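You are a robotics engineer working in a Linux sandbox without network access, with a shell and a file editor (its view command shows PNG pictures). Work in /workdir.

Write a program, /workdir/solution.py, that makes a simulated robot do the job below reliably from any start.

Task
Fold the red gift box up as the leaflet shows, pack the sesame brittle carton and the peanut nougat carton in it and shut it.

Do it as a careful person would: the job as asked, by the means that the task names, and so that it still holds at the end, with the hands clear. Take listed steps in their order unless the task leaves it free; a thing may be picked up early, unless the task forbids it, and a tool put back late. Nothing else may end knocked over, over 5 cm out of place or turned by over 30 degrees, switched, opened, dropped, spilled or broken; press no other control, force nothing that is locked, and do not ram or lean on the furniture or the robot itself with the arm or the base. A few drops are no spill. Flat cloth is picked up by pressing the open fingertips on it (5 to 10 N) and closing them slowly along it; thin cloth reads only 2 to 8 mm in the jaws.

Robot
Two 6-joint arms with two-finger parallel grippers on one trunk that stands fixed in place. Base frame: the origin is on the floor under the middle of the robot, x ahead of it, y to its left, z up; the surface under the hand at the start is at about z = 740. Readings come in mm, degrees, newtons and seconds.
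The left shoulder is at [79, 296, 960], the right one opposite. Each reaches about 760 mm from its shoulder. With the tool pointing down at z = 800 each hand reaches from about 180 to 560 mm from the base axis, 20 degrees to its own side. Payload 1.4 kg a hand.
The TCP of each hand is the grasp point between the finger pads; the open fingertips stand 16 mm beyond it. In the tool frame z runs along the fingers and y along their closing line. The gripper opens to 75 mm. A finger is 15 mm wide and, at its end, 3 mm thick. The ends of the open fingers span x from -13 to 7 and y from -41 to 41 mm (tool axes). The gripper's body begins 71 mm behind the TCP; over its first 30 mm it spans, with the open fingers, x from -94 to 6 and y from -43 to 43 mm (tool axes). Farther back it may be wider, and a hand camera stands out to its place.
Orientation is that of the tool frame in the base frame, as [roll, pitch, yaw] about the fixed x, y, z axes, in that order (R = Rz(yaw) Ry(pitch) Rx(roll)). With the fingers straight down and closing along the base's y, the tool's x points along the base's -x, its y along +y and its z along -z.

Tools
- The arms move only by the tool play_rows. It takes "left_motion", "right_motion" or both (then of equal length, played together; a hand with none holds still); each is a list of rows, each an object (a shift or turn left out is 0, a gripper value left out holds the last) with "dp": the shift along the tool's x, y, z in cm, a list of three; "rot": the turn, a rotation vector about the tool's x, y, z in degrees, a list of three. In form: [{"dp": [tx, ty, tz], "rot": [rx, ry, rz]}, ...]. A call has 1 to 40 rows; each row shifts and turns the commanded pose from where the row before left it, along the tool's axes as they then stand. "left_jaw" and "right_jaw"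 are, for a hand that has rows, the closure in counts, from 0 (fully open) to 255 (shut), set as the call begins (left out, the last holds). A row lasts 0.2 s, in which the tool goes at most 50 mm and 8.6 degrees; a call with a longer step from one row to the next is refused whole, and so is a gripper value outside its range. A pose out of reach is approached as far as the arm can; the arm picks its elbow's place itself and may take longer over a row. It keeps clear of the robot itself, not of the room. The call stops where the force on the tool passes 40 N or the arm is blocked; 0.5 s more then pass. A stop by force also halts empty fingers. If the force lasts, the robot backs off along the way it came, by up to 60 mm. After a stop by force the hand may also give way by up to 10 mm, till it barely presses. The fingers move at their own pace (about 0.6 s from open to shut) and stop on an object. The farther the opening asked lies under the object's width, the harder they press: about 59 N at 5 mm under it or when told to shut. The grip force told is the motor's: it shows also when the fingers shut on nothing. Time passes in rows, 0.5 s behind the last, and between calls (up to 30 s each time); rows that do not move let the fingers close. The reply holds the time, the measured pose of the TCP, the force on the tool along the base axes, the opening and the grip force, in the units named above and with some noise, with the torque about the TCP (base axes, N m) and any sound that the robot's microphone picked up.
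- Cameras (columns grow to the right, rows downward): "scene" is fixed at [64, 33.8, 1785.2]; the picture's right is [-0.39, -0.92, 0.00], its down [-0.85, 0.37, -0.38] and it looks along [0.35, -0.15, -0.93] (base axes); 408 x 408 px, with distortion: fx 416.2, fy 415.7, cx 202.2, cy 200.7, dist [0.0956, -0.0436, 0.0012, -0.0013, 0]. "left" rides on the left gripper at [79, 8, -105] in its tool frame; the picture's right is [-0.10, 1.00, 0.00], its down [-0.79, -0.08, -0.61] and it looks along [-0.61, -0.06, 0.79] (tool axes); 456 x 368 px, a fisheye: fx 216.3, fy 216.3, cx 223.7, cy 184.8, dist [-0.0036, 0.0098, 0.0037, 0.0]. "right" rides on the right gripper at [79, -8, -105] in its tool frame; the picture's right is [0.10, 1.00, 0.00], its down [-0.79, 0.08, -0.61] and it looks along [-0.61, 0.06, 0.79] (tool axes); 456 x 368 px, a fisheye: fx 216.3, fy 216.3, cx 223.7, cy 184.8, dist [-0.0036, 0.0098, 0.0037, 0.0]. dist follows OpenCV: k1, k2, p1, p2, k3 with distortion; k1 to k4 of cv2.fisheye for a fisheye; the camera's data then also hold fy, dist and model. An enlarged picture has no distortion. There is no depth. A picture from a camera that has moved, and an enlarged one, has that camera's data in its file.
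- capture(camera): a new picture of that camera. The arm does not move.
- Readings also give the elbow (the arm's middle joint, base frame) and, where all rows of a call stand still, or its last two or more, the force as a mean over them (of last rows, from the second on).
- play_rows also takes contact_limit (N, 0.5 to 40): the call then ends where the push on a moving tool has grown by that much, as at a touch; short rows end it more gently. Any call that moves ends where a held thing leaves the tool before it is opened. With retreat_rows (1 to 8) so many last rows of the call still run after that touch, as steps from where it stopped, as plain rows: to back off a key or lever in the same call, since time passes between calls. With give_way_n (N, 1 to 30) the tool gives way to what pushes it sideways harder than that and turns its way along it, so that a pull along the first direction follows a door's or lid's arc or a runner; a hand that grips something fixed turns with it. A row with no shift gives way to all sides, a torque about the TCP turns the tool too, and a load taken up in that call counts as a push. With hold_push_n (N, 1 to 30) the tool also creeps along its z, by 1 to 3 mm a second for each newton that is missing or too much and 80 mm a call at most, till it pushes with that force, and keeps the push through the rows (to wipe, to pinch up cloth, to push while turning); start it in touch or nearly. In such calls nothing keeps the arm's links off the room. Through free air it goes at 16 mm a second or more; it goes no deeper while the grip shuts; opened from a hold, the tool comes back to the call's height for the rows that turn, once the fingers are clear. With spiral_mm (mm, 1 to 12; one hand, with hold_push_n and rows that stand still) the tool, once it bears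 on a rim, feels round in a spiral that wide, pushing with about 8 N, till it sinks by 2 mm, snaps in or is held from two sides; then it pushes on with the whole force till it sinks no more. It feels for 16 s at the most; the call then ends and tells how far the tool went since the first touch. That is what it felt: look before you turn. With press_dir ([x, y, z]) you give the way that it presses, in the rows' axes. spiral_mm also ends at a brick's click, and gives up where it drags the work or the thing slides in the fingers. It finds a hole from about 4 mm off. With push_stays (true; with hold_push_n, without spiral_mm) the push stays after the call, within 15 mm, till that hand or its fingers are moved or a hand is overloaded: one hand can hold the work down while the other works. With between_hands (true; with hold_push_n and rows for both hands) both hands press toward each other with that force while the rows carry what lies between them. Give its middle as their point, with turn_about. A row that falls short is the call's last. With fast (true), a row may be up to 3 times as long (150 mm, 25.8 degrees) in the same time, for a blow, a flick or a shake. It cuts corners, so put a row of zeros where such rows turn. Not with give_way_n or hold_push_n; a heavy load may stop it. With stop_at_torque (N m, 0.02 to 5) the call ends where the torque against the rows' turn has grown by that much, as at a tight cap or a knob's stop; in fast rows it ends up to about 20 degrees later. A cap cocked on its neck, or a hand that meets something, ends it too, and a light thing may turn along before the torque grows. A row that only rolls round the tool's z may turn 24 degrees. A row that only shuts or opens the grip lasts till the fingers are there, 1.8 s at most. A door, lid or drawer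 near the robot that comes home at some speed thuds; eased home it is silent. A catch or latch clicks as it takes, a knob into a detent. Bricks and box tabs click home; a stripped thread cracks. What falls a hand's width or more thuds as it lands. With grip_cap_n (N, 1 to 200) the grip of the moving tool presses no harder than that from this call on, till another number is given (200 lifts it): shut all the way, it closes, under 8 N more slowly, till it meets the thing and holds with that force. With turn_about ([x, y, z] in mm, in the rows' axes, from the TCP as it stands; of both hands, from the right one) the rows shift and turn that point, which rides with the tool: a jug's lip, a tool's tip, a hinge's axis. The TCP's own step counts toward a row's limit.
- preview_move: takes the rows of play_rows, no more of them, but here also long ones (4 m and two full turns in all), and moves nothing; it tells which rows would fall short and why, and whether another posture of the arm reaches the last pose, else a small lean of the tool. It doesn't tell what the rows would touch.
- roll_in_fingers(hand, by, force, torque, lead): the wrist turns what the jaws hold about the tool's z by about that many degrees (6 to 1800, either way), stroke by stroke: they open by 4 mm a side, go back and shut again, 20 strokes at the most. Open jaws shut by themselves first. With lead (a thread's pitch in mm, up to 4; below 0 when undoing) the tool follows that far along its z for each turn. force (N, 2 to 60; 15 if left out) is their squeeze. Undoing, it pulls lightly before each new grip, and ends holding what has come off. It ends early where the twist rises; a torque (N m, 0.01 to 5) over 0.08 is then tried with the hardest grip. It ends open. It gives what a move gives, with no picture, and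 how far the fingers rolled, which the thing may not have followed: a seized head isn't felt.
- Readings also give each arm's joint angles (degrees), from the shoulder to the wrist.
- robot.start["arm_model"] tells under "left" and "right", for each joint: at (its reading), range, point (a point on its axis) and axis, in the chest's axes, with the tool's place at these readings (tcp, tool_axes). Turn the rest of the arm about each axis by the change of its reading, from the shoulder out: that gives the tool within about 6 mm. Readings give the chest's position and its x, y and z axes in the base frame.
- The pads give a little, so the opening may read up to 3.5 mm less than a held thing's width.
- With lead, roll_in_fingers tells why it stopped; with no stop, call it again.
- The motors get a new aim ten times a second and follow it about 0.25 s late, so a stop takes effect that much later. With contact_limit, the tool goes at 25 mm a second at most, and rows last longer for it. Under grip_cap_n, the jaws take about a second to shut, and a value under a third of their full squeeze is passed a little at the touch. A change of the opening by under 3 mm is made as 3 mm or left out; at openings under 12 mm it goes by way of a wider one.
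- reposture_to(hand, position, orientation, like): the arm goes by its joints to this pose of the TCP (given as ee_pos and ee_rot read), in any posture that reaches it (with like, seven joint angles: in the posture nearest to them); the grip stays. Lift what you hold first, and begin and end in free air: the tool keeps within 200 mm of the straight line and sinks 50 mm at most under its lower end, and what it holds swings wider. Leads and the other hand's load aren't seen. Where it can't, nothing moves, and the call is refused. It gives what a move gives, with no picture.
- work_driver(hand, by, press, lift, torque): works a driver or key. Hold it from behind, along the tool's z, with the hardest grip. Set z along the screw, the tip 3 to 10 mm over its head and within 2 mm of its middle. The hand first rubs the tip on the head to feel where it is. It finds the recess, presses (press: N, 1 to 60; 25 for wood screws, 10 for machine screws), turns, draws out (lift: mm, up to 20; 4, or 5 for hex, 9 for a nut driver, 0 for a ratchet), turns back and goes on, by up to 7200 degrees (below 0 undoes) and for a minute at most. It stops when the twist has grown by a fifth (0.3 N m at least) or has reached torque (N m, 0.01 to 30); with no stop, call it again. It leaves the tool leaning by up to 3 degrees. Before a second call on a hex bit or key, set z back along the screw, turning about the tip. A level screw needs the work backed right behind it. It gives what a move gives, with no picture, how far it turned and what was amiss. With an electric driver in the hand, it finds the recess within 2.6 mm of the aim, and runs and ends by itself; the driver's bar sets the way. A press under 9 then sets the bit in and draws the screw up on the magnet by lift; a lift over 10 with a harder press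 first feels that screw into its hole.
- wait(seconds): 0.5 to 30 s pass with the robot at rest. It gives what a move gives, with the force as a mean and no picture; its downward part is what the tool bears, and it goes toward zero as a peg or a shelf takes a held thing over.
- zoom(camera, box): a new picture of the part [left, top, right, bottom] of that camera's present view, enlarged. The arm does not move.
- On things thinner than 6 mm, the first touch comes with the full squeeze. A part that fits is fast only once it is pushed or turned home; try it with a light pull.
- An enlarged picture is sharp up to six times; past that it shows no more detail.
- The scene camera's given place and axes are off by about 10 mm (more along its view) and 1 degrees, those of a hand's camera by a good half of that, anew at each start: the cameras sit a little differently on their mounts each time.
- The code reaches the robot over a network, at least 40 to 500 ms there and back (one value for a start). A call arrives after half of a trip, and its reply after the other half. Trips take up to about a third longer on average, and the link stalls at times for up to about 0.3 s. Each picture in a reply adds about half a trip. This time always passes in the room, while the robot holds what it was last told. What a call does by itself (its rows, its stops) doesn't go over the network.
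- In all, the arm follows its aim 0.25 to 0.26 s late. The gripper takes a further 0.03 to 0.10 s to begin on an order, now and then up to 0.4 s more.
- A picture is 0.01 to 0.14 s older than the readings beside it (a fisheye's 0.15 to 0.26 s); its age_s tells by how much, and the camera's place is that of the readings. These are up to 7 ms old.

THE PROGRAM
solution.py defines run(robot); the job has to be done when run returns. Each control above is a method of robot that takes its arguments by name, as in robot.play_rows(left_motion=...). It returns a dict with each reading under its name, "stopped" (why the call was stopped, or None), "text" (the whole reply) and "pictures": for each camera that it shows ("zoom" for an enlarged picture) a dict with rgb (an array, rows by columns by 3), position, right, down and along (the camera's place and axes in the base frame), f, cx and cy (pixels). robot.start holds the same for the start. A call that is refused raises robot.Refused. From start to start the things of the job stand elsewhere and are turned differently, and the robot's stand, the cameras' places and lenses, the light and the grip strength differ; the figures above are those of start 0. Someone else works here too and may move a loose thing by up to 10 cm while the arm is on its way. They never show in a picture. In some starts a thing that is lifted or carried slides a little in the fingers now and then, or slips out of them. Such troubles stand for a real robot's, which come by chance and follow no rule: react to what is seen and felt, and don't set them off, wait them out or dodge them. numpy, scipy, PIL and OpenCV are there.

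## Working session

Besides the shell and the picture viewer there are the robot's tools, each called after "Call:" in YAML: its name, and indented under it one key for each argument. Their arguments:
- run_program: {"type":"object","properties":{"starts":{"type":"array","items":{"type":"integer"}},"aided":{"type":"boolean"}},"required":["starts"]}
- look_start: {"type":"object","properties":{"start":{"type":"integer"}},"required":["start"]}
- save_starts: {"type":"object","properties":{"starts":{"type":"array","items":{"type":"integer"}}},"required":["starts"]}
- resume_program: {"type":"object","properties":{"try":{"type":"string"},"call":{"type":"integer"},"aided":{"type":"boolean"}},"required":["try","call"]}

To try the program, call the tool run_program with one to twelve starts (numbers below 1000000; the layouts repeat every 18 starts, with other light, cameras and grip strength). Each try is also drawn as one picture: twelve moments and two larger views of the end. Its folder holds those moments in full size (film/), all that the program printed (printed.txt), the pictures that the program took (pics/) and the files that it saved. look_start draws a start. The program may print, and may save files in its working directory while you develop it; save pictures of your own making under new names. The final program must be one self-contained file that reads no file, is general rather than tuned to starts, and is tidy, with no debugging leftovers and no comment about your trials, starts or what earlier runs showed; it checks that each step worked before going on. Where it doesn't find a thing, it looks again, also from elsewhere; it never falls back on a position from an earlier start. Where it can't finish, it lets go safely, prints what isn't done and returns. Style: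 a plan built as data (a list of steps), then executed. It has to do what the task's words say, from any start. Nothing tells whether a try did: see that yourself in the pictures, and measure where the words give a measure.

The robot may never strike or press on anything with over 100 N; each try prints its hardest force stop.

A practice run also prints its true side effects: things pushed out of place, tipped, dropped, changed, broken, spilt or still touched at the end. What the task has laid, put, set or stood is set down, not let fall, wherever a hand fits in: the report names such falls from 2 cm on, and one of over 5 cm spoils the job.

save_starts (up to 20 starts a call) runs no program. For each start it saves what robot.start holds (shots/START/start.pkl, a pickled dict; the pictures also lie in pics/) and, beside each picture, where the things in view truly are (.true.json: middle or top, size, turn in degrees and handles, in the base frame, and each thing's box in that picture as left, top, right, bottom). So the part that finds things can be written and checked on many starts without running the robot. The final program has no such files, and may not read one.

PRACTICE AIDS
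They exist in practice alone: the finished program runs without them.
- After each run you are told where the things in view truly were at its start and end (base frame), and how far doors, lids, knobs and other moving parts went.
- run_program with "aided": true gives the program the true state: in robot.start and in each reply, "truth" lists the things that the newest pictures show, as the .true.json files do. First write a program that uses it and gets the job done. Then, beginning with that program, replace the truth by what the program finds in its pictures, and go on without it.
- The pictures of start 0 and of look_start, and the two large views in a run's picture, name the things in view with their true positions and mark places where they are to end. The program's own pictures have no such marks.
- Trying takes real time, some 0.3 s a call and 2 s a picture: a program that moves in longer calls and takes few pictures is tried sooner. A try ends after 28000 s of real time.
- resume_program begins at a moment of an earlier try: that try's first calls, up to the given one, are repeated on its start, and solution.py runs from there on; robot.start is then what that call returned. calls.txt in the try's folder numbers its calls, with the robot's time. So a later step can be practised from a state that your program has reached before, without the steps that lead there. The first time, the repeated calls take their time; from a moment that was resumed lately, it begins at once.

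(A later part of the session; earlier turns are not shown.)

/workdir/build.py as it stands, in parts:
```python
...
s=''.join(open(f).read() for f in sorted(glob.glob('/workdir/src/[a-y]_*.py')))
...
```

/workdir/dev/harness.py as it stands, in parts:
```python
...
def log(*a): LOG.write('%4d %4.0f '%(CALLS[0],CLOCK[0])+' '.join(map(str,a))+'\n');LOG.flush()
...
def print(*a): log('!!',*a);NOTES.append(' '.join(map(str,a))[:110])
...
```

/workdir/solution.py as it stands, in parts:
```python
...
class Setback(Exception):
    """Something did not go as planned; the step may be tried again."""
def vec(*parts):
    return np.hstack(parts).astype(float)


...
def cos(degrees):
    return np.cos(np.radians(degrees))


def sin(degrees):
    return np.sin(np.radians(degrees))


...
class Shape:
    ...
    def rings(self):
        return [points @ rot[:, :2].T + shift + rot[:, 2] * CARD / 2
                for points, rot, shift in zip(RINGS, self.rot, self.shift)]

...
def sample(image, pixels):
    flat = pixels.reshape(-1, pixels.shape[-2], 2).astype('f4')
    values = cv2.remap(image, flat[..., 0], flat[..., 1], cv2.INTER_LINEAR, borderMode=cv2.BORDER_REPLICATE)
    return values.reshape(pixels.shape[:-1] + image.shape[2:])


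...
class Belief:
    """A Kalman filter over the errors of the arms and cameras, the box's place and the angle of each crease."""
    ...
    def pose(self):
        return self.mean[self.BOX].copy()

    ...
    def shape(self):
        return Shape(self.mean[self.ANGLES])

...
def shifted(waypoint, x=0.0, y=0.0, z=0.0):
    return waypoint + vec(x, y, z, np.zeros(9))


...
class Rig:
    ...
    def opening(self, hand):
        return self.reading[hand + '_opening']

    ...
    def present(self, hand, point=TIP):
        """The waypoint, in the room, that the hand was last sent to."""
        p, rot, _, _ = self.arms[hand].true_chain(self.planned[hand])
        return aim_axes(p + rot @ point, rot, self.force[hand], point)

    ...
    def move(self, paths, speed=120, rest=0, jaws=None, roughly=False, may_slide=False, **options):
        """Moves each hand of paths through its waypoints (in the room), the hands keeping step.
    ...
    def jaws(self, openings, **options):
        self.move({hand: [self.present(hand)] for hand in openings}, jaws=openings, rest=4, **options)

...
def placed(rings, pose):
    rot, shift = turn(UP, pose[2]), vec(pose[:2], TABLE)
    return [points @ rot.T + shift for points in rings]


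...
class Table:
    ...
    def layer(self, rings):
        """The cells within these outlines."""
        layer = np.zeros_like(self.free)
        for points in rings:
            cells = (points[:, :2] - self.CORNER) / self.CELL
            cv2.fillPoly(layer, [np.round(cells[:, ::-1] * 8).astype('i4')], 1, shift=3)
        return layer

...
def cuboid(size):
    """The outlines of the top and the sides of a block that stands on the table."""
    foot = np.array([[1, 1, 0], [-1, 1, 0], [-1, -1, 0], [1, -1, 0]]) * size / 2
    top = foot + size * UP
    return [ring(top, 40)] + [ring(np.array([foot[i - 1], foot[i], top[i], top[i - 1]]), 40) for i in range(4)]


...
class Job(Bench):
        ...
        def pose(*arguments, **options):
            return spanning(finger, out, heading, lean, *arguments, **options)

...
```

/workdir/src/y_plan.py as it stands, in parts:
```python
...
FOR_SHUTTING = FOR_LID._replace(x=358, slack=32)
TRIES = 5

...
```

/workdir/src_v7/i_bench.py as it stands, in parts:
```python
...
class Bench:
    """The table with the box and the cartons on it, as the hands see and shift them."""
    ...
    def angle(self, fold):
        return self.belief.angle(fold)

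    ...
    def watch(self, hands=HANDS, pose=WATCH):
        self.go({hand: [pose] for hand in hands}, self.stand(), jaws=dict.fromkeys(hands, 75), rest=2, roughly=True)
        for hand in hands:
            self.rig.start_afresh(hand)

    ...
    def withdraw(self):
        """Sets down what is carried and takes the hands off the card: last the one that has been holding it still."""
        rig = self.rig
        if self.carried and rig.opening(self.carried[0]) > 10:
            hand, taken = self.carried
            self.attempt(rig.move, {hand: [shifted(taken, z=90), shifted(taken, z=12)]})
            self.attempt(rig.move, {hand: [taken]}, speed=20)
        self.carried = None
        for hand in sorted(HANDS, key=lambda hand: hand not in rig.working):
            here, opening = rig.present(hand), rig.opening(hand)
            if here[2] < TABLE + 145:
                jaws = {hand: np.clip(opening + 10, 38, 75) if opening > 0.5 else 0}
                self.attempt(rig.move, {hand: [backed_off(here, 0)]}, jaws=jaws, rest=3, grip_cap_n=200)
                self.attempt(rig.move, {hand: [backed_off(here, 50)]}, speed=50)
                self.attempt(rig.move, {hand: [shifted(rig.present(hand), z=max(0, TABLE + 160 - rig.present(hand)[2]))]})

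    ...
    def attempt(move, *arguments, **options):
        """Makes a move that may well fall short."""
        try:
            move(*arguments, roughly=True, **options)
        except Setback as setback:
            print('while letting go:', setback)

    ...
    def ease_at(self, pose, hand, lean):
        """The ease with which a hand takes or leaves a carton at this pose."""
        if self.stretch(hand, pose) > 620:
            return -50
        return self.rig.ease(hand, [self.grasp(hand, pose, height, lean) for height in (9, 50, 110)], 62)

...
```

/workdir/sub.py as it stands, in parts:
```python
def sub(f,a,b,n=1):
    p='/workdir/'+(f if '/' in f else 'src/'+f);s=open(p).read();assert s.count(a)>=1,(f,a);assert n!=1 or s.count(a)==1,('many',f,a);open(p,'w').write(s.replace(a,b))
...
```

```bash
cd /workdir && cat > dev/trouble.py <<'E'

import random,os
RND=random.SystemRandom()
MOVES=set(RND.sample(range(1,21),3));SLIP=RND.choice(['lift','park','beside','near','rim','over','low','beside','rim','over']);SLIP_N=RND.choice([0,1]);SHIFT_AT=RND.randrange(4)
TAKES=[0];log('cwd',os.getcwd(),'moves',MOVES,'slip',SLIP,SLIP_N,'shift',SHIFT_AT)
def _move_box(job,place):
    b=job.belief;keep=b.pose.copy();T=job.table;rings=b.shape.rings()
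    bad=(1-T.free)|T.layer([p for k,(pose,size) in job.cartons.items() if k not in job.packed for p in placed(cuboid(size+[20,20,0]),pose)])
    for _ in range(300):
        a=RND.uniform(0,360);d=RND.uniform(55,100);goal=keep+vec(d*cos(a),d*sin(a),RND.uniform(-15,15))
        if not 315<goal[0]<440: continue
        swept=T.layer([p for pose in np.linspace(keep,goal,6) for p in placed(rings,pose)])
        if (swept&bad).sum()<=(T.layer(placed(rings,keep))&bad).sum()+5: break
    else: return log('no room to move')
    flat=job.angle('left outer')+job.angle('right outer')<15
    try: (job.drag if flat else job.shove if job.angle('lid')>12 else job.pull)(goal)
    except Setback as e: log('inject failed',e);job.withdraw()
    job.watch();b.mean[Belief.BOX]=keep;print('MOVED',(goal-keep).round())
_mp=make_plan
def make_plan():
    plan=_mp()
    def wrap_(k,act):
        def f(job):
            if k in MOVES: MOVES.discard(k);_move_box(job,plan[k].place)
            return act(job)
        return f
    out=[s._replace(action=wrap_(k,s.action)) for k,s in enumerate(plan)]
    return out
_take=Bench.take
def take(self,name,hand,lean,goal):
    if TAKES[0]==SHIFT_AT:
        a=RND.uniform(0,360);pose,size=self.cartons[name];d=vec(80*cos(a),80*sin(a),RND.uniform(-25,25))
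        if self.ease_at(pose+d,hand,lean)>0: self.cartons[name]=pose+d,size;print('SHIFTED',d.round())
    TAKES[0]+=1
    return _take(self,name,hand,lean,goal)
Bench.take=take
_carry=Bench.carry
def carry(self,name,size,path,**o):
    global SLIP,SLIP_N
    who=sys._getframe(1).f_code.co_name;hand=self.carried[0];here=self.rig.present(hand,path[0][9:]);p=None
    def mix(a,b,t): return vec(a[:3]+t*(b[:3]-a[:3]),b[3:])
    if who=='take' and SLIP=='lift': p=path
    if who=='park' and SLIP=='park': p=[vec(mix(here,path[0],.5)[:3],here[3:])]
    if who=='pack' and 'rest' in o and SLIP=='beside': p=path
    if who=='pack' and 'speed' in o: p={'near':[mix(here,path[0],.3)],'rim':[mix(here,path[0],RND.uniform(.55,.8))],'over':path[:1],'low':path}.get(SLIP)
    if p is not None:
        SLIP_N-=1
        if SLIP_N<0:
            self.rig.move({hand:p});self.rig.jaws({hand:60});self.rig.jaws({hand:0},grip_cap_n=20);print('SLIP',SLIP);SLIP=None
            raise Setback('slipped (injected)')
    return _carry(self,name,size,path,**o)
Bench.carry=carry
E
python3 - <<'E'
from sub import *
sub('i_bench.py','''        if self.carried and rig.opening(self.carried[0]) > 10:
            hand, taken = self.carried
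            self.attempt(rig.move, {hand: [shifted(taken, z=90), shifted(taken, z=12)]})
            self.attempt(rig.move, {hand: [taken]}, speed=20)
        self.carried = None
''','''        if self.carried:
            (hand, taken), self.carried = self.carried, None
            self.attempt(rig.jaws, {hand: 0}, grip_cap_n=20)
            if rig.opening(hand) > 10:
                self.attempt(rig.move, {hand: [shifted(taken, z=90), shifted(taken, z=12)]})
                self.attempt(rig.move, {hand: [taken]}, speed=20)
''')
sub('y_plan.py','TRIES = 5','TRIES = 7')
E
sed -i 's/\[:700\])$/[:400])/' dev/harness.py; python3 build.py dev --extra trouble && tail -c 300 solution.py
```

```text
)
    if p is not None:
        SLIP_N-=1
        if SLIP_N<0:
            self.rig.move({hand:p});self.rig.jaws({hand:60});self.rig.jaws({hand:0},grip_cap_n=20);print('SLIP',SLIP);SLIP=None
            raise Setback('slipped (injected)')
    return _carry(self,name,size,path,**o)
Bench.carry=carry
```

Call:
run_program:
  starts: [4000,4001,4002,4003,4004,4005,4006,4007,4008,4009,4010,4011]
  aided: true

```text
start 4000: the program ran to its end; ended at 1292 s after 692 calls; force stops 0; side effects: none; picture: runs/088_start4000/film.png
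truly, at the start (base frame, mm): red gift box middle [332.0, -115.0, 741.0], turned -51.0 degrees; sesame brittle carton middle [277.0, 189.0, 749.0], turned 70.0 degrees; red gift box inside top [335.0, -113.0, 742.0], turned -51.0 degrees; peanut nougat carton middle [383.0, 208.0, 749.0], turned 114.0 degrees; red gift box front wall middle [269.0, -167.0, 741.0], turned to 0.0 degrees (shut 90.0, open 0.0); red gift box back wall middle [397.0, -63.0, 741.0], turned to -0.0 degrees (shut 90.0, open 0.0); red gift box left outer wall middle [265.0, -32.0, 741.0], turned to -0.0 degrees (shut 90.0, open 0.0); red gift box left back ear middle [333.0, 13.0, 741.0], turned to 0.0 degrees (shut 90.0, open 0.0); red gift box left lid wing middle [403.0, 60.0, 741.0], turned to 0.0 degrees (shut 90.0, open 0.0); red gift box left front ear middle [207.0, -89.0, 741.0], turned to -0.0 degrees (shut 90.0, open 0.0); red gift box left wall top middle [245.0, -7.0, 741.0], turned to 0.0 degrees (shut 90.0, open 0.0); red gift box right outer wall middle [400.0, -199.0, 741.0], turned to -0.0 degrees (shut 90.0, open 0.0); red gift box left inner wall middle [226.0, 17.0, 741.0], turned to 0.0 degrees (shut 90.0, open 0.0); red gift box right front ear middle [332.0, -243.0, 741.0], turned to -0.0 degrees (shut 90.0, open 0.0); red gift box right back ear middle [458.0, -141.0, 741.0], turned to 0.0 degrees (shut 90.0, open 0.0); red gift box right wall top middle [420.0, -223.0, 741.0], turned to 0.0 degrees (shut 90.0, open 0.0)
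truly, at the end (base frame, mm): red gift box middle [350.0, -9.0, 741.0], turned -89.0 degrees; red gift box right wall top middle [351.0, -86.0, 799.0], turned to 88.0 degrees (shut 90.0, open 0.0); red gift box left wall top middle [349.0, 67.0, 799.0], turned to 88.4 degrees (shut 90.0, open 0.0); red gift box right lid wing middle [351.0, -80.0, 775.0], turned to 89.0 degrees (shut 90.0, open 0.0); red gift box right outer wall middle [351.0, -88.0, 770.0], turned to 89.5 degrees (shut 90.0, open 0.0); red gift box left outer wall middle [349.0, 69.0, 770.0], turned to 89.5 degrees (shut 90.0, open 0.0); red gift box right inner wall middle [351.0, -83.0, 771.0], turned to 91.3 degrees (shut 90.0, open 0.0); red gift box left inner wall middle [349.0, 64.0, 771.0], turned to 90.9 degrees (shut 90.0, open 0.0); red gift box right back ear middle [381.0, -85.0, 768.0], turned to 89.5 degrees (shut 90.0, open 0.0); red gift box lid middle [350.0, -9.0, 797.0], turned to 90.9 degrees (shut 90.0, open 0.0); red gift box front wall middle [296.0, -10.0, 770.0], turned to 89.1 degrees (shut 90.0, open 0.0); red gift box back wall middle [403.0, -9.0, 770.0], turned to 91.3 degrees (shut 90.0, open 0.0); green round plug middle [392.0, 318.0, 746.0], turned -90.0 degrees; green lead middle [272.0, 340.0, 742.0]; green flat plug middle [391.0, 362.0, 745.0], turned -90.0 degrees; purple lead middle [272.0, 450.0, 742.0]
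truly, parts that move: red gift box front wall turns from 90 (shut) to 0 (open) degrees: 0 at the start, 0 to 144.8 on the way, 89.1 at the end; red gift box back wall turns from 90 (shut) to 0 (open) degrees: -0 at the start, -0.2 to 92.1 on the way, 91.3 at the end; red gift box left outer wall turns from 90 (shut) to 0 (open) degrees: -0 at the start, -0.6 to 90.5 on the way, 89.5 at the end; red gift box left back ear turns from 90 (shut) to 0 (open) degrees: 0 at the start, -45.3 to 159.4 on the way, 89.5 at the end; red gift box left lid wing turns from 90 (shut) to 0 (open) degrees: 0 at the start, -1.4 to 107.2 on the way, 89 at the end; red gift box left front ear turns from 90 (shut) to 0 (open) degrees: -0 at the start, -7.6 to 162.7 on the way, 89.5 at the end; red gift box left wall top turns from 90 (shut) to 0 (open) degrees: 0 at the start, -0.5 to 103.7 on the way, 88.4 at the end; red gift box right outer wall turns from 90 (shut) to 0 (open) degrees: -0 at the start, -2 to 90.5 on the way, 89.5 at the end
OK step 20 t=1291 real=1820 MOVED [-23. -67.   6.] | lift the back wall: Setback('the box has moved') | again 4 | SLIP near | pack the sesame brittle carton: Setback('slipped (injected)') | SHIFTED [ 65. -47.  13.] | again 15 | MOVED [ 81. -13.   5.] | fold the wings: Setback('the left fingers missed the card') | again 17

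start 4001: the program ran to its end; ended at 1471 s after 740 calls; force stops 0; side effects: none; picture: runs/088_start4001/film.png
truly, at the start (base frame, mm): red gift box middle [349.0, -107.0, 741.0], turned -79.0 degrees; sesame brittle carton middle [383.0, 131.0, 750.0], turned -133.0 degrees; red gift box inside top [353.0, -106.0, 742.0], turned -79.0 degrees; peanut nougat carton middle [559.0, 123.0, 749.0], turned 86.0 degrees; red gift box front wall middle [269.0, -123.0, 741.0], turned to -0.0 degrees (shut 90.0, open 0.0); purple lead middle [372.0, 450.0, 742.0]; red gift box right front ear middle [290.0, -220.0, 741.0], turned to -0.0 degrees (shut 90.0, open 0.0); red gift box left front ear middle [250.0, -25.0, 741.0], turned to -0.0 degrees (shut 90.0, open 0.0); red gift box right outer wall middle [371.0, -212.0, 741.0], turned to -0.0 degrees (shut 90.0, open 0.0); red gift box left outer wall middle [328.0, -1.0, 741.0], turned to -0.0 degrees (shut 90.0, open 0.0); red gift box back wall middle [430.0, -90.0, 741.0], turned to 0.0 degrees (shut 90.0, open 0.0); red gift box right wall top middle [377.0, -243.0, 741.0], turned to -0.0 degrees (shut 90.0, open 0.0); red gift box left wall top middle [322.0, 29.0, 741.0], turned to -0.0 degrees (shut 90.0, open 0.0); red gift box right back ear middle [448.0, -188.0, 741.0], turned to 0.0 degrees (shut 90.0, open 0.0); red gift box left back ear middle [409.0, 7.0, 741.0], turned to 0.0 degrees (shut 90.0, open 0.0); purple flat plug middle [491.0, 472.0, 745.0], turned -90.0 degrees
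truly, at the end (base frame, mm): red gift box middle [352.0, -7.0, 741.0], turned -89.0 degrees; red gift box right wall top middle [353.0, -83.0, 799.0], turned to 88.0 degrees (shut 90.0, open 0.0); red gift box left wall top middle [352.0, 69.0, 799.0], turned to 87.5 degrees (shut 90.0, open 0.0); red gift box right lid wing middle [352.0, -78.0, 775.0], turned to 89.0 degrees (shut 90.0, open 0.0); red gift box right outer wall middle [353.0, -86.0, 770.0], turned to 89.5 degrees (shut 90.0, open 0.0); red gift box left lid wing middle [351.0, 63.0, 775.0], turned to 89.0 degrees (shut 90.0, open 0.0); red gift box left outer wall middle [352.0, 71.0, 770.0], turned to 89.5 degrees (shut 90.0, open 0.0); red gift box right inner wall middle [353.0, -81.0, 771.0], turned to 91.3 degrees (shut 90.0, open 0.0); red gift box left inner wall middle [352.0, 66.0, 771.0], turned to 91.8 degrees (shut 90.0, open 0.0); red gift box right back ear middle [383.0, -83.0, 768.0], turned to 89.5 degrees (shut 90.0, open 0.0); red gift box left back ear middle [381.0, 69.0, 768.0], turned to 89.5 degrees (shut 90.0, open 0.0); red gift box lid middle [352.0, -7.0, 797.0], turned to 90.9 degrees (shut 90.0, open 0.0); red gift box front wall middle [298.0, -8.0, 770.0], turned to 89.1 degrees (shut 90.0, open 0.0); red gift box back wall middle [405.0, -7.0, 770.0], turned to 91.3 degrees (shut 90.0, open 0.0); green lead middle [372.0, 340.0, 742.0]; green round plug middle [492.0, 318.0, 746.0], turned -90.0 degrees
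truly, parts that move: red gift box front wall turns from 90 (shut) to 0 (open) degrees: -0 at the start, -0 to 144.1 on the way, 89.1 at the end; red gift box right front ear turns from 90 (shut) to 0 (open) degrees: -0 at the start, -6.6 to 160.5 on the way, 89.5 at the end; red gift box left front ear turns from 90 (shut) to 0 (open) degrees: -0 at the start, -6.6 to 161.2 on the way, 89.5 at the end; red gift box right outer wall turns from 90 (shut) to 0 (open) degrees: -0 at the start, -2.2 to 90.5 on the way, 89.5 at the end; red gift box left outer wall turns from 90 (shut) to 0 (open) degrees: -0 at the start, -0.6 to 90.5 on the way, 89.5 at the end; red gift box back wall turns from 90 (shut) to 0 (open) degrees: 0 at the start, -0.4 to 92.1 on the way, 91.3 at the end; red gift box right wall top turns from 90 (shut) to 0 (open) degrees: -0 at the start, -0.3 to 103.7 on the way, 88 at the end; red gift box left wall top turns from 90 (shut) to 0 (open) degrees: -0 at the start, -0.5 to 104 on the way, 87.5 at the end
OK step 20 t=1470 real=1964 SHIFTED [-47. -65. -22.] | SLIP park | learn how the arms stand: Setback('slipped (injected)') | MOVED [58. -0. -8.] | lift the front wall: Setback('the box has moved') | again 3 | again 3 | MOVED [-37.  82.   1.] | fold the left front ear in: Setback('the box has moved') | again 10 | MOVED [ 57. -30. -14.] | roll the right inner wall in: Setback('the left fingers missed the card') | again 14

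start 4002: the program ran to its end; ended at 1277 s after 720 calls; force stops 0; side effects: none; picture: runs/088_start4002/film.png
truly, at the start (base frame, mm): red gift box middle [289.0, -189.0, 741.0], turned -97.0 degrees; sesame brittle carton middle [291.0, 102.0, 749.0], turned 45.0 degrees; red gift box inside top [293.0, -190.0, 742.0], turned -97.0 degrees; peanut nougat carton middle [467.0, 106.0, 749.0], turned 11.0 degrees; purple lead middle [322.0, 400.0, 742.0]; red gift box front wall middle [208.0, -179.0, 741.0], turned to 0.0 degrees (shut 90.0, open 0.0); red gift box back wall middle [371.0, -199.0, 741.0], turned to -0.0 degrees (shut 90.0, open 0.0); red gift box left outer wall middle [303.0, -82.0, 741.0], turned to -0.0 degrees (shut 90.0, open 0.0); red gift box right outer wall middle [276.0, -296.0, 741.0], turned to -0.0 degrees (shut 90.0, open 0.0); green lead middle [322.0, 290.0, 742.0]; red gift box left front ear middle [221.0, -80.0, 741.0], turned to -0.0 degrees (shut 90.0, open 0.0); red gift box left back ear middle [382.0, -101.0, 741.0], turned to 0.0 degrees (shut 90.0, open 0.0); purple flat plug middle [441.0, 422.0, 745.0], turned -90.0 degrees; red gift box right front ear middle [196.0, -277.0, 741.0], turned to -0.0 degrees (shut 90.0, open 0.0); red gift box left wall top middle [307.0, -51.0, 741.0], turned to 0.0 degrees (shut 90.0, open 0.0); purple round plug middle [442.0, 378.0, 746.0], turned -90.0 degrees
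truly, at the end (base frame, mm): sesame brittle carton middle [380.0, 3.0, 751.0], turned 92.0 degrees; red gift box inside top [355.0, 4.0, 742.0], turned -90.0 degrees; red gift box right wall top middle [351.0, -73.0, 799.0], turned to 87.6 degrees (shut 90.0, open 0.0); red gift box left wall top middle [351.0, 80.0, 799.0], turned to 87.8 degrees (shut 90.0, open 0.0); red gift box left front ear middle [320.0, 80.0, 769.0], turned to 89.5 degrees (shut 90.0, open 0.0); red gift box right outer wall middle [351.0, -75.0, 770.0], turned to 89.5 degrees (shut 90.0, open 0.0); red gift box left outer wall middle [351.0, 82.0, 770.0], turned to 89.5 degrees (shut 90.0, open 0.0); red gift box right inner wall middle [351.0, -70.0, 771.0], turned to 91.7 degrees (shut 90.0, open 0.0); red gift box left inner wall middle [351.0, 77.0, 771.0], turned to 91.5 degrees (shut 90.0, open 0.0); red gift box lid middle [351.0, 4.0, 797.0], turned to 91.0 degrees (shut 90.0, open 0.0); green lead middle [322.0, 290.0, 742.0]; red gift box front wall middle [297.0, 3.0, 770.0], turned to 89.1 degrees (shut 90.0, open 0.0); green round plug middle [442.0, 268.0, 746.0], turned -90.0 degrees; green flat plug middle [441.0, 312.0, 745.0], turned -90.0 degrees; purple lead middle [322.0, 400.0, 742.0]; gift box leaflet middle [744.0, -250.0, 873.0], turned -95.0 degrees
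truly, parts that move: red gift box front wall turns from 90 (shut) to 0 (open) degrees: 0 at the start, 0 to 144.9 on the way, 89.1 at the end; red gift box back wall turns from 90 (shut) to 0 (open) degrees: -0 at the start, -0.6 to 91.7 on the way, 91.3 at the end; red gift box left outer wall turns from 90 (shut) to 0 (open) degrees: -0 at the start, -3.3 to 90.5 on the way, 89.5 at the end; red gift box right outer wall turns from 90 (shut) to 0 (open) degrees: -0 at the start, -2.6 to 90.5 on the way, 89.5 at the end; red gift box left front ear turns from 90 (shut) to 0 (open) degrees: -0 at the start, -7.9 to 161.4 on the way, 89.5 at the end; red gift box left back ear turns from 90 (shut) to 0 (open) degrees: 0 at the start, -41.3 to 158.4 on the way, 89.5 at the end; red gift box right front ear turns from 90 (shut) to 0 (open) degrees: -0 at the start, -8 to 159.9 on the way, 89.5 at the end; red gift box left wall top turns from 90 (shut) to 0 (open) degrees: 0 at the start, -0.4 to 103.8 on the way, 87.8 at the end
OK step 20 t=1276 real=1726 MOVED [ 43. -59.  -1.] | raise the right side wall: Setback('the left fingers missed the card') | again 11 | SHIFTED [71. 37.  4.] | SLIP beside | pack the sesame brittle carton: Setback('slipped (injected)') | again 15 | MOVED [18. 81. -4.] | fold the wings: Setback('the left fingers missed the card') | again 17 | MOVED [66. 41. 10.] | fold the tuck: Setback('the left fingers missed the card') |

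start 4003: the program ran to its end; ended at 1345 s after 768 calls; force stops 0; side effects: gift brittle was dropped, not set down; sesame brittle carton was let fall 8 cm into its place; picture: runs/088_start4003/film.png
truly, at the start (base frame, mm): red gift box middle [437.0, -29.0, 741.0], turned 131.0 degrees; sesame brittle carton middle [384.0, 239.0, 749.0], turned -18.0 degrees; red gift box inside top [434.0, -32.0, 742.0], turned 131.0 degrees; peanut nougat carton middle [539.0, 169.0, 749.0], turned 22.0 degrees; red gift box back wall middle [374.0, -83.0, 741.0], turned to -0.0 degrees (shut 90.0, open 0.0); red gift box lid middle [312.0, -136.0, 741.0], turned to -0.0 degrees (shut 90.0, open 0.0); red gift box right lid wing middle [252.0, -67.0, 741.0], turned to 0.0 degrees (shut 90.0, open 0.0); red gift box right back ear middle [311.0, -6.0, 741.0], turned to 0.0 degrees (shut 90.0, open 0.0); red gift box tuck flap middle [253.0, -187.0, 741.0], turned to -0.0 degrees (shut 90.0, open 0.0); red gift box left lid wing middle [371.0, -206.0, 741.0], turned to 0.0 degrees (shut 90.0, open 0.0); red gift box left back ear middle [440.0, -157.0, 741.0], turned to 0.0 degrees (shut 90.0, open 0.0); red gift box right inner wall middle [326.0, 100.0, 741.0], turned to 0.0 degrees (shut 90.0, open 0.0); red gift box right outer wall middle [367.0, 53.0, 741.0], turned to -0.0 degrees (shut 90.0, open 0.0); red gift box right wall top middle [346.0, 76.0, 741.0], turned to 0.0 degrees (shut 90.0, open 0.0); red gift box right front ear middle [433.0, 99.0, 741.0], turned to -0.0 degrees (shut 90.0, open 0.0); red gift box left outer wall middle [507.0, -111.0, 741.0], turned to -0.0 degrees (shut 90.0, open 0.0)
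truly, at the end (base frame, mm): red gift box middle [363.0, 2.0, 741.0], turned -87.0 degrees; red gift box right wall top middle [367.0, -74.0, 799.0], turned to 87.7 degrees (shut 90.0, open 0.0); red gift box left wall top middle [358.0, 78.0, 799.0], turned to 87.4 degrees (shut 90.0, open 0.0); red gift box right lid wing middle [365.0, -69.0, 779.0], turned to 88.9 degrees (shut 90.0, open 0.0); red gift box left lid wing middle [356.0, 72.0, 780.0], turned to 88.9 degrees (shut 90.0, open 0.0); red gift box right outer wall middle [367.0, -76.0, 770.0], turned to 89.5 degrees (shut 90.0, open 0.0); red gift box left outer wall middle [358.0, 80.0, 770.0], turned to 89.5 degrees (shut 90.0, open 0.0); red gift box left inner wall middle [358.0, 75.0, 771.0], turned to 91.9 degrees (shut 90.0, open 0.0); red gift box left back ear middle [388.0, 80.0, 768.0], turned to 89.5 degrees (shut 90.0, open 0.0); red gift box lid middle [363.0, 2.0, 801.0], turned to 86.4 degrees (shut 90.0, open 0.0); red gift box tuck flap middle [311.0, -1.0, 777.0], turned to 93.0 degrees (shut 90.0, open 0.0); red gift box front wall middle [309.0, -1.0, 770.0], turned to 89.2 degrees (shut 90.0, open 0.0); red gift box back wall middle [415.0, 5.0, 770.0], turned to 91.3 degrees (shut 90.0, open 0.0); price ticket middle [386.0, -440.0, 768.0], turned -90.0 degrees; ticket rest middle [385.0, -440.0, 749.0], turned -90.0 degrees; green lead middle [372.0, 440.0, 742.0]
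truly, parts that move: red gift box back wall turns from 90 (shut) to 0 (open) degrees: -0 at the start, -0.3 to 92.1 on the way, 91.3 at the end; red gift box lid turns from 90 (shut) to 0 (open) degrees: -0 at the start, -57.8 to 86.4 on the way, 86.4 at the end; red gift box right lid wing turns from 90 (shut) to 0 (open) degrees: 0 at the start, 0 to 108.6 on the way, 88.9 at the end; red gift box right back ear turns from 90 (shut) to 0 (open) degrees: 0 at the start, -48.9 to 167.1 on the way, 89.5 at the end; red gift box tuck flap turns from 90 (shut) to 0 (open) degrees: -0 at the start, -0 to 135.6 on the way, 93 at the end; red gift box left lid wing turns from 90 (shut) to 0 (open) degrees: 0 at the start, -0.6 to 106.2 on the way, 88.9 at the end; red gift box left back ear turns from 90 (shut) to 0 (open) degrees: 0 at the start, -48.9 to 158.5 on the way, 89.5 at the end; red gift box right inner wall turns from 90 (shut) to 0 (open) degrees: 0 at the start, 0 to 112.2 on the way, 91.6 at the end
OK step 20 t=1345 real=1890 SHIFTED [79. 14.  9.] | MOVED [  4. -57.   3.] | raise the front wall: Setback('the box has moved') | again 6 | MOVED [48. 53.  1.] | pack the sesame brittle carton: Setback('the box has moved') | again 15 | SLIP over | pack the sesame brittle carton: Setback('slipped (injected)') | again 15 | MOVED [  8. -78. -11.] | pack the peanut nougat carton: Setback('the box has moved') | again 16

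start 4004: the program ran to its end; ended at 1391 s after 700 calls; force stops 0; side effects: none; picture: runs/088_start4004/film.png
truly, at the start (base frame, mm): red gift box middle [258.0, -35.0, 741.0], turned -94.0 degrees; sesame brittle carton middle [262.0, 158.0, 751.0], turned -119.0 degrees; red gift box inside top [262.0, -35.0, 742.0], turned -94.0 degrees; peanut nougat carton middle [420.0, 107.0, 749.0], turned -178.0 degrees; red gift box back wall middle [340.0, -41.0, 741.0], turned to -0.0 degrees (shut 90.0, open 0.0); red gift box right outer wall middle [250.0, -142.0, 741.0], turned to -0.0 degrees (shut 90.0, open 0.0); red gift box front wall middle [176.0, -29.0, 741.0], turned to 0.0 degrees (shut 90.0, open 0.0); red gift box right back ear middle [331.0, -140.0, 741.0], turned to 0.0 degrees (shut 90.0, open 0.0); red gift box right wall top middle [248.0, -173.0, 741.0], turned to -0.0 degrees (shut 90.0, open 0.0); red gift box right front ear middle [170.0, -128.0, 741.0], turned to -0.0 degrees (shut 90.0, open 0.0); red gift box left outer wall middle [266.0, 73.0, 741.0], turned to -0.0 degrees (shut 90.0, open 0.0); red gift box left back ear middle [346.0, 58.0, 741.0], turned to 0.0 degrees (shut 90.0, open 0.0); red gift box left front ear middle [184.0, 70.0, 741.0], turned to -0.0 degrees (shut 90.0, open 0.0); red gift box right inner wall middle [245.0, -204.0, 741.0], turned to -0.0 degrees (shut 90.0, open 0.0); red gift box lid middle [421.0, -47.0, 741.0], turned to -0.0 degrees (shut 90.0, open 0.0); red gift box left wall top middle [268.0, 104.0, 741.0], turned to -0.0 degrees (shut 90.0, open 0.0)
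truly, at the end (base frame, mm): red gift box middle [351.0, -3.0, 741.0], turned -93.0 degrees; red gift box right wall top middle [347.0, -79.0, 799.0], turned to 88.2 degrees (shut 90.0, open 0.0); red gift box left wall top middle [354.0, 73.0, 799.0], turned to 87.6 degrees (shut 90.0, open 0.0); red gift box right lid wing middle [346.0, -73.0, 776.0], turned to 88.9 degrees (shut 90.0, open 0.0); red gift box right outer wall middle [347.0, -81.0, 770.0], turned to 89.5 degrees (shut 90.0, open 0.0); red gift box left outer wall middle [354.0, 76.0, 770.0], turned to 89.5 degrees (shut 90.0, open 0.0); red gift box right inner wall middle [347.0, -76.0, 771.0], turned to 91.1 degrees (shut 90.0, open 0.0); red gift box left inner wall middle [354.0, 70.0, 771.0], turned to 91.6 degrees (shut 90.0, open 0.0); red gift box right back ear middle [377.0, -80.0, 768.0], turned to 89.5 degrees (shut 90.0, open 0.0); red gift box lid middle [351.0, -3.0, 798.0], turned to 90.0 degrees (shut 90.0, open 0.0); red gift box front wall middle [297.0, 0.0, 770.0], turned to 89.1 degrees (shut 90.0, open 0.0); red gift box back wall middle [404.0, -5.0, 770.0], turned to 91.2 degrees (shut 90.0, open 0.0); green round plug middle [392.0, 318.0, 746.0], turned -90.0 degrees; green lead middle [272.0, 340.0, 742.0]; purple round plug middle [392.0, 428.0, 746.0], turned -90.0 degrees; purple lead middle [272.0, 450.0, 742.0]
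truly, parts that move: red gift box back wall turns from 90 (shut) to 0 (open) degrees: -0 at the start, -0.7 to 92 on the way, 91.2 at the end; red gift box right outer wall turns from 90 (shut) to 0 (open) degrees: -0 at the start, -2.5 to 90.5 on the way, 89.5 at the end; red gift box front wall turns from 90 (shut) to 0 (open) degrees: 0 at the start, 0 to 145.1 on the way, 89.1 at the end; red gift box right back ear turns from 90 (shut) to 0 (open) degrees: 0 at the start, -43.2 to 164.7 on the way, 89.5 at the end; red gift box right wall top turns from 90 (shut) to 0 (open) degrees: -0 at the start, -0.3 to 103.6 on the way, 88.2 at the end; red gift box right front ear turns from 90 (shut) to 0 (open) degrees: -0 at the start, -8.3 to 160.2 on the way, 89.5 at the end; red gift box left outer wall turns from 90 (shut) to 0 (open) degrees: -0 at the start, -0.3 to 90.5 on the way, 89.5 at the end; red gift box left back ear turns from 90 (shut) to 0 (open) degrees: 0 at the start, -43.2 to 159.3 on the way, 89.5 at the end
OK step 20 t=1390 real=1919 SHIFTED [ 33. -73.  13.] | MOVED [ 64. -16.  11.] | fold the right front ear in: Setback('the box has moved') | again 8 | SLIP near | pack the peanut nougat carton: Setback('slipped (injected)') | again 16 | MOVED [ 25. -50.   2.] | fold the tuck: Setback('the left fingers missed the card') | again 18

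start 4005: the program ran to its end; ended at 1416 s after 707 calls; force stops 0; side effects: none; picture: runs/088_start4005/film.png
truly, at the start (base frame, mm): red gift box middle [355.0, -129.0, 741.0], turned -98.0 degrees; sesame brittle carton middle [377.0, 206.0, 749.0], turned 6.0 degrees; red gift box inside top [359.0, -130.0, 742.0], turned -98.0 degrees; peanut nougat carton middle [438.0, 36.0, 751.0], turned 150.0 degrees; purple lead middle [372.0, 400.0, 742.0]; purple flat plug middle [491.0, 422.0, 745.0], turned -90.0 degrees; red gift box front wall middle [274.0, -117.0, 741.0], turned to -0.0 degrees (shut 90.0, open 0.0); purple round plug middle [492.0, 378.0, 746.0], turned -90.0 degrees; red gift box right front ear middle [261.0, -216.0, 741.0], turned to -0.0 degrees (shut 90.0, open 0.0); red gift box left front ear middle [289.0, -19.0, 741.0], turned to -0.0 degrees (shut 90.0, open 0.0); red gift box right outer wall middle [340.0, -235.0, 741.0], turned to -0.0 degrees (shut 90.0, open 0.0); red gift box left outer wall middle [371.0, -23.0, 741.0], turned to -0.0 degrees (shut 90.0, open 0.0); red gift box back wall middle [437.0, -141.0, 741.0], turned to 0.0 degrees (shut 90.0, open 0.0); green lead middle [372.0, 290.0, 742.0]; red gift box right wall top middle [336.0, -266.0, 741.0], turned to -0.0 degrees (shut 90.0, open 0.0); red gift box left wall top middle [375.0, 8.0, 741.0], turned to -0.0 degrees (shut 90.0, open 0.0)
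truly, at the end (base frame, mm): red gift box middle [357.0, 0.0, 741.0], turned -92.0 degrees; red gift box right wall top middle [354.0, -76.0, 799.0], turned to 87.3 degrees (shut 90.0, open 0.0); red gift box left wall top middle [359.0, 76.0, 799.0], turned to 87.7 degrees (shut 90.0, open 0.0); red gift box right lid wing middle [354.0, -70.0, 775.0], turned to 89.0 degrees (shut 90.0, open 0.0); red gift box right outer wall middle [354.0, -78.0, 770.0], turned to 89.5 degrees (shut 90.0, open 0.0); red gift box left outer wall middle [359.0, 79.0, 770.0], turned to 89.5 degrees (shut 90.0, open 0.0); red gift box right inner wall middle [354.0, -73.0, 771.0], turned to 92.0 degrees (shut 90.0, open 0.0); red gift box left inner wall middle [359.0, 73.0, 771.0], turned to 91.6 degrees (shut 90.0, open 0.0); red gift box right back ear middle [384.0, -77.0, 768.0], turned to 89.5 degrees (shut 90.0, open 0.0); red gift box lid middle [356.0, 0.0, 797.0], turned to 90.9 degrees (shut 90.0, open 0.0); red gift box front wall middle [303.0, 2.0, 770.0], turned to 89.1 degrees (shut 90.0, open 0.0); green lead middle [372.0, 290.0, 742.0]; red gift box back wall middle [409.0, -1.0, 770.0], turned to 91.3 degrees (shut 90.0, open 0.0); green round plug middle [492.0, 268.0, 746.0], turned -90.0 degrees; green flat plug middle [491.0, 312.0, 745.0], turned -90.0 degrees; purple lead middle [372.0, 400.0, 742.0]
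truly, parts that move: red gift box front wall turns from 90 (shut) to 0 (open) degrees: -0 at the start, -0 to 145.3 on the way, 89.1 at the end; red gift box right front ear turns from 90 (shut) to 0 (open) degrees: -0 at the start, -8.6 to 159.9 on the way, 89.5 at the end; red gift box left front ear turns from 90 (shut) to 0 (open) degrees: -0 at the start, -8.6 to 159.7 on the way, 89.5 at the end; red gift box right outer wall turns from 90 (shut) to 0 (open) degrees: -0 at the start, -2.4 to 90.5 on the way, 89.5 at the end; red gift box left outer wall turns from 90 (shut) to 0 (open) degrees: -0 at the start, -3.3 to 90.5 on the way, 89.5 at the end; red gift box back wall turns from 90 (shut) to 0 (open) degrees: 0 at the start, -0.5 to 92.1 on the way, 91.3 at the end; red gift box right wall top turns from 90 (shut) to 0 (open) degrees: -0 at the start, -0.3 to 103.1 on the way, 87.3 at the end; red gift box left wall top turns from 90 (shut) to 0 (open) degrees: -0 at the start, -0.4 to 100.6 on the way, 87.7 at the end
OK step 20 t=1415 real=1832 SLIP lift | learn how the arms stand: Setback('slipped (injected)') | MOVED [ 26. -52.  -1.] | raise the left side wall: Setback('the right fingers missed the card') | again 12 | MOVED [ 40. -67.  -2.] | roll the left inner wall in: Setback('the right fingers missed the card') | again 13 | MOVED [46. 61. 11.] | pack the peanut nougat carton: Setback('the box has moved') | again 16

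start 4006: the program ran to its end; ended at 1336 s after 731 calls; force stops 0; side effects: none; picture: runs/088_start4006/film.png
truly, at the start (base frame, mm): red gift box middle [435.0, -26.0, 741.0], turned 158.0 degrees; sesame brittle carton middle [254.0, 164.0, 749.0], turned -81.0 degrees; red gift box inside top [433.0, -30.0, 742.0], turned 158.0 degrees; peanut nougat carton middle [499.0, 225.0, 749.0], turned 158.0 degrees; red gift box right back ear middle [312.0, -63.0, 741.0], turned to 0.0 degrees (shut 90.0, open 0.0); red gift box right lid wing middle [287.0, -144.0, 741.0], turned to 0.0 degrees (shut 90.0, open 0.0); red gift box back wall middle [404.0, -102.0, 741.0], turned to -0.0 degrees (shut 90.0, open 0.0); red gift box lid middle [373.0, -177.0, 741.0], turned to -0.0 degrees (shut 90.0, open 0.0); red gift box right outer wall middle [336.0, 15.0, 741.0], turned to -0.0 degrees (shut 90.0, open 0.0); red gift box right wall top middle [307.0, 27.0, 741.0], turned to 0.0 degrees (shut 90.0, open 0.0); red gift box right inner wall middle [278.0, 39.0, 741.0], turned to 0.0 degrees (shut 90.0, open 0.0); red gift box tuck flap middle [343.0, -250.0, 741.0], turned to -0.0 degrees (shut 90.0, open 0.0); red gift box left lid wing middle [457.0, -213.0, 741.0], turned to 0.0 degrees (shut 90.0, open 0.0); purple lead middle [322.0, 500.0, 742.0]; red gift box left back ear middle [496.0, -138.0, 741.0], turned to 0.0 degrees (shut 90.0, open 0.0); red gift box right front ear middle [374.0, 87.0, 741.0], turned to -0.0 degrees (shut 90.0, open 0.0)
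truly, at the end (base frame, mm): red gift box middle [353.0, 0.0, 741.0], turned -91.0 degrees; red gift box right wall top middle [352.0, -76.0, 799.0], turned to 88.1 degrees (shut 90.0, open 0.0); red gift box left wall top middle [355.0, 77.0, 799.0], turned to 89.3 degrees (shut 90.0, open 0.0); red gift box right outer wall middle [352.0, -78.0, 770.0], turned to 89.5 degrees (shut 90.0, open 0.0); red gift box left lid wing middle [354.0, 71.0, 775.0], turned to 88.5 degrees (shut 90.0, open 0.0); red gift box left outer wall middle [355.0, 79.0, 770.0], turned to 89.6 degrees (shut 90.0, open 0.0); red gift box right inner wall middle [352.0, -73.0, 771.0], turned to 91.3 degrees (shut 90.0, open 0.0); red gift box left inner wall middle [355.0, 74.0, 771.0], turned to 90.4 degrees (shut 90.0, open 0.0); red gift box left back ear middle [384.0, 76.0, 768.0], turned to 89.5 degrees (shut 90.0, open 0.0); red gift box lid middle [353.0, 0.0, 797.0], turned to 90.9 degrees (shut 90.0, open 0.0); red gift box front wall middle [299.0, 1.0, 770.0], turned to 89.1 degrees (shut 90.0, open 0.0); red gift box back wall middle [406.0, -1.0, 770.0], turned to 91.3 degrees (shut 90.0, open 0.0); green lead middle [322.0, 390.0, 742.0]; price ticket middle [336.0, -490.0, 768.0], turned -90.0 degrees; ticket rest middle [335.0, -490.0, 749.0], turned -90.0 degrees; purple lead middle [322.0, 500.0, 742.0]
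truly, parts that move: red gift box right back ear turns from 90 (shut) to 0 (open) degrees: 0 at the start, -46.4 to 167.9 on the way, 89.5 at the end; red gift box right lid wing turns from 90 (shut) to 0 (open) degrees: 0 at the start, 0 to 108.3 on the way, 88.8 at the end; red gift box back wall turns from 90 (shut) to 0 (open) degrees: -0 at the start, -0.4 to 92.1 on the way, 91.3 at the end; red gift box lid turns from 90 (shut) to 0 (open) degrees: -0 at the start, -59.5 to 90.9 on the way, 90.9 at the end; red gift box right outer wall turns from 90 (shut) to 0 (open) degrees: -0 at the start, -2.9 to 90.5 on the way, 89.5 at the end; red gift box right wall top turns from 90 (shut) to 0 (open) degrees: 0 at the start, -0.3 to 103.7 on the way, 88.1 at the end; red gift box right inner wall turns from 90 (shut) to 0 (open) degrees: 0 at the start, -0.1 to 111 on the way, 91.3 at the end; red gift box tuck flap turns from 90 (shut) to 0 (open) degrees: -0 at the start, -0 to 151.8 on the way, 88.6 at the end
OK step 20 t=1336 real=1845 MOVED [-59.   8. -14.] | raise the right side wall: Setback('the left fingers missed the card') | again 11 | raise the right side wall: Setback('a move fell short (out of reach)') | while letting go: a move fell short (out of reach) | again 11 | SLIP beside | pack the sesame brittle carton: Setback('slipped (injected)') | again 15 | MOVED [ 48. -43.  11.] | again 20

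start 4007: the program ran to its end; ended at 1522 s after 758 calls; force stops 0; side effects: none; picture: runs/088_start4007/film.png
truly, at the start (base frame, mm): red gift box middle [559.0, -168.0, 741.0], turned 150.0 degrees; sesame brittle carton middle [372.0, 223.0, 749.0], turned 133.0 degrees; red gift box inside top [557.0, -172.0, 742.0], turned 150.0 degrees; peanut nougat carton middle [377.0, -1.0, 749.0], turned 29.0 degrees; price ticket middle [436.0, -540.0, 768.0], turned -90.0 degrees; ticket rest middle [435.0, -540.0, 749.0], turned -90.0 degrees; catch cup middle [385.0, -649.0, 757.0], turned -82.0 degrees; red gift box tuck flap middle [437.0, -377.0, 741.0], turned to -0.0 degrees (shut 90.0, open 0.0); red gift box right inner wall middle [413.0, -82.0, 741.0], turned to 0.0 degrees (shut 90.0, open 0.0); red gift box right lid wing middle [396.0, -264.0, 741.0], turned to 0.0 degrees (shut 90.0, open 0.0); wheel housing middle [515.0, -640.0, 783.0], turned -96.0 degrees; red gift box right wall top middle [440.0, -98.0, 741.0], turned to 0.0 degrees (shut 90.0, open 0.0); red gift box lid middle [476.0, -310.0, 741.0], turned to -0.0 degrees (shut 90.0, open 0.0); red gift box right front ear middle [515.0, -48.0, 741.0], turned to -0.0 degrees (shut 90.0, open 0.0); green lead middle [422.0, 340.0, 742.0]; red gift box right outer wall middle [467.0, -114.0, 741.0], turned to -0.0 degrees (shut 90.0, open 0.0)
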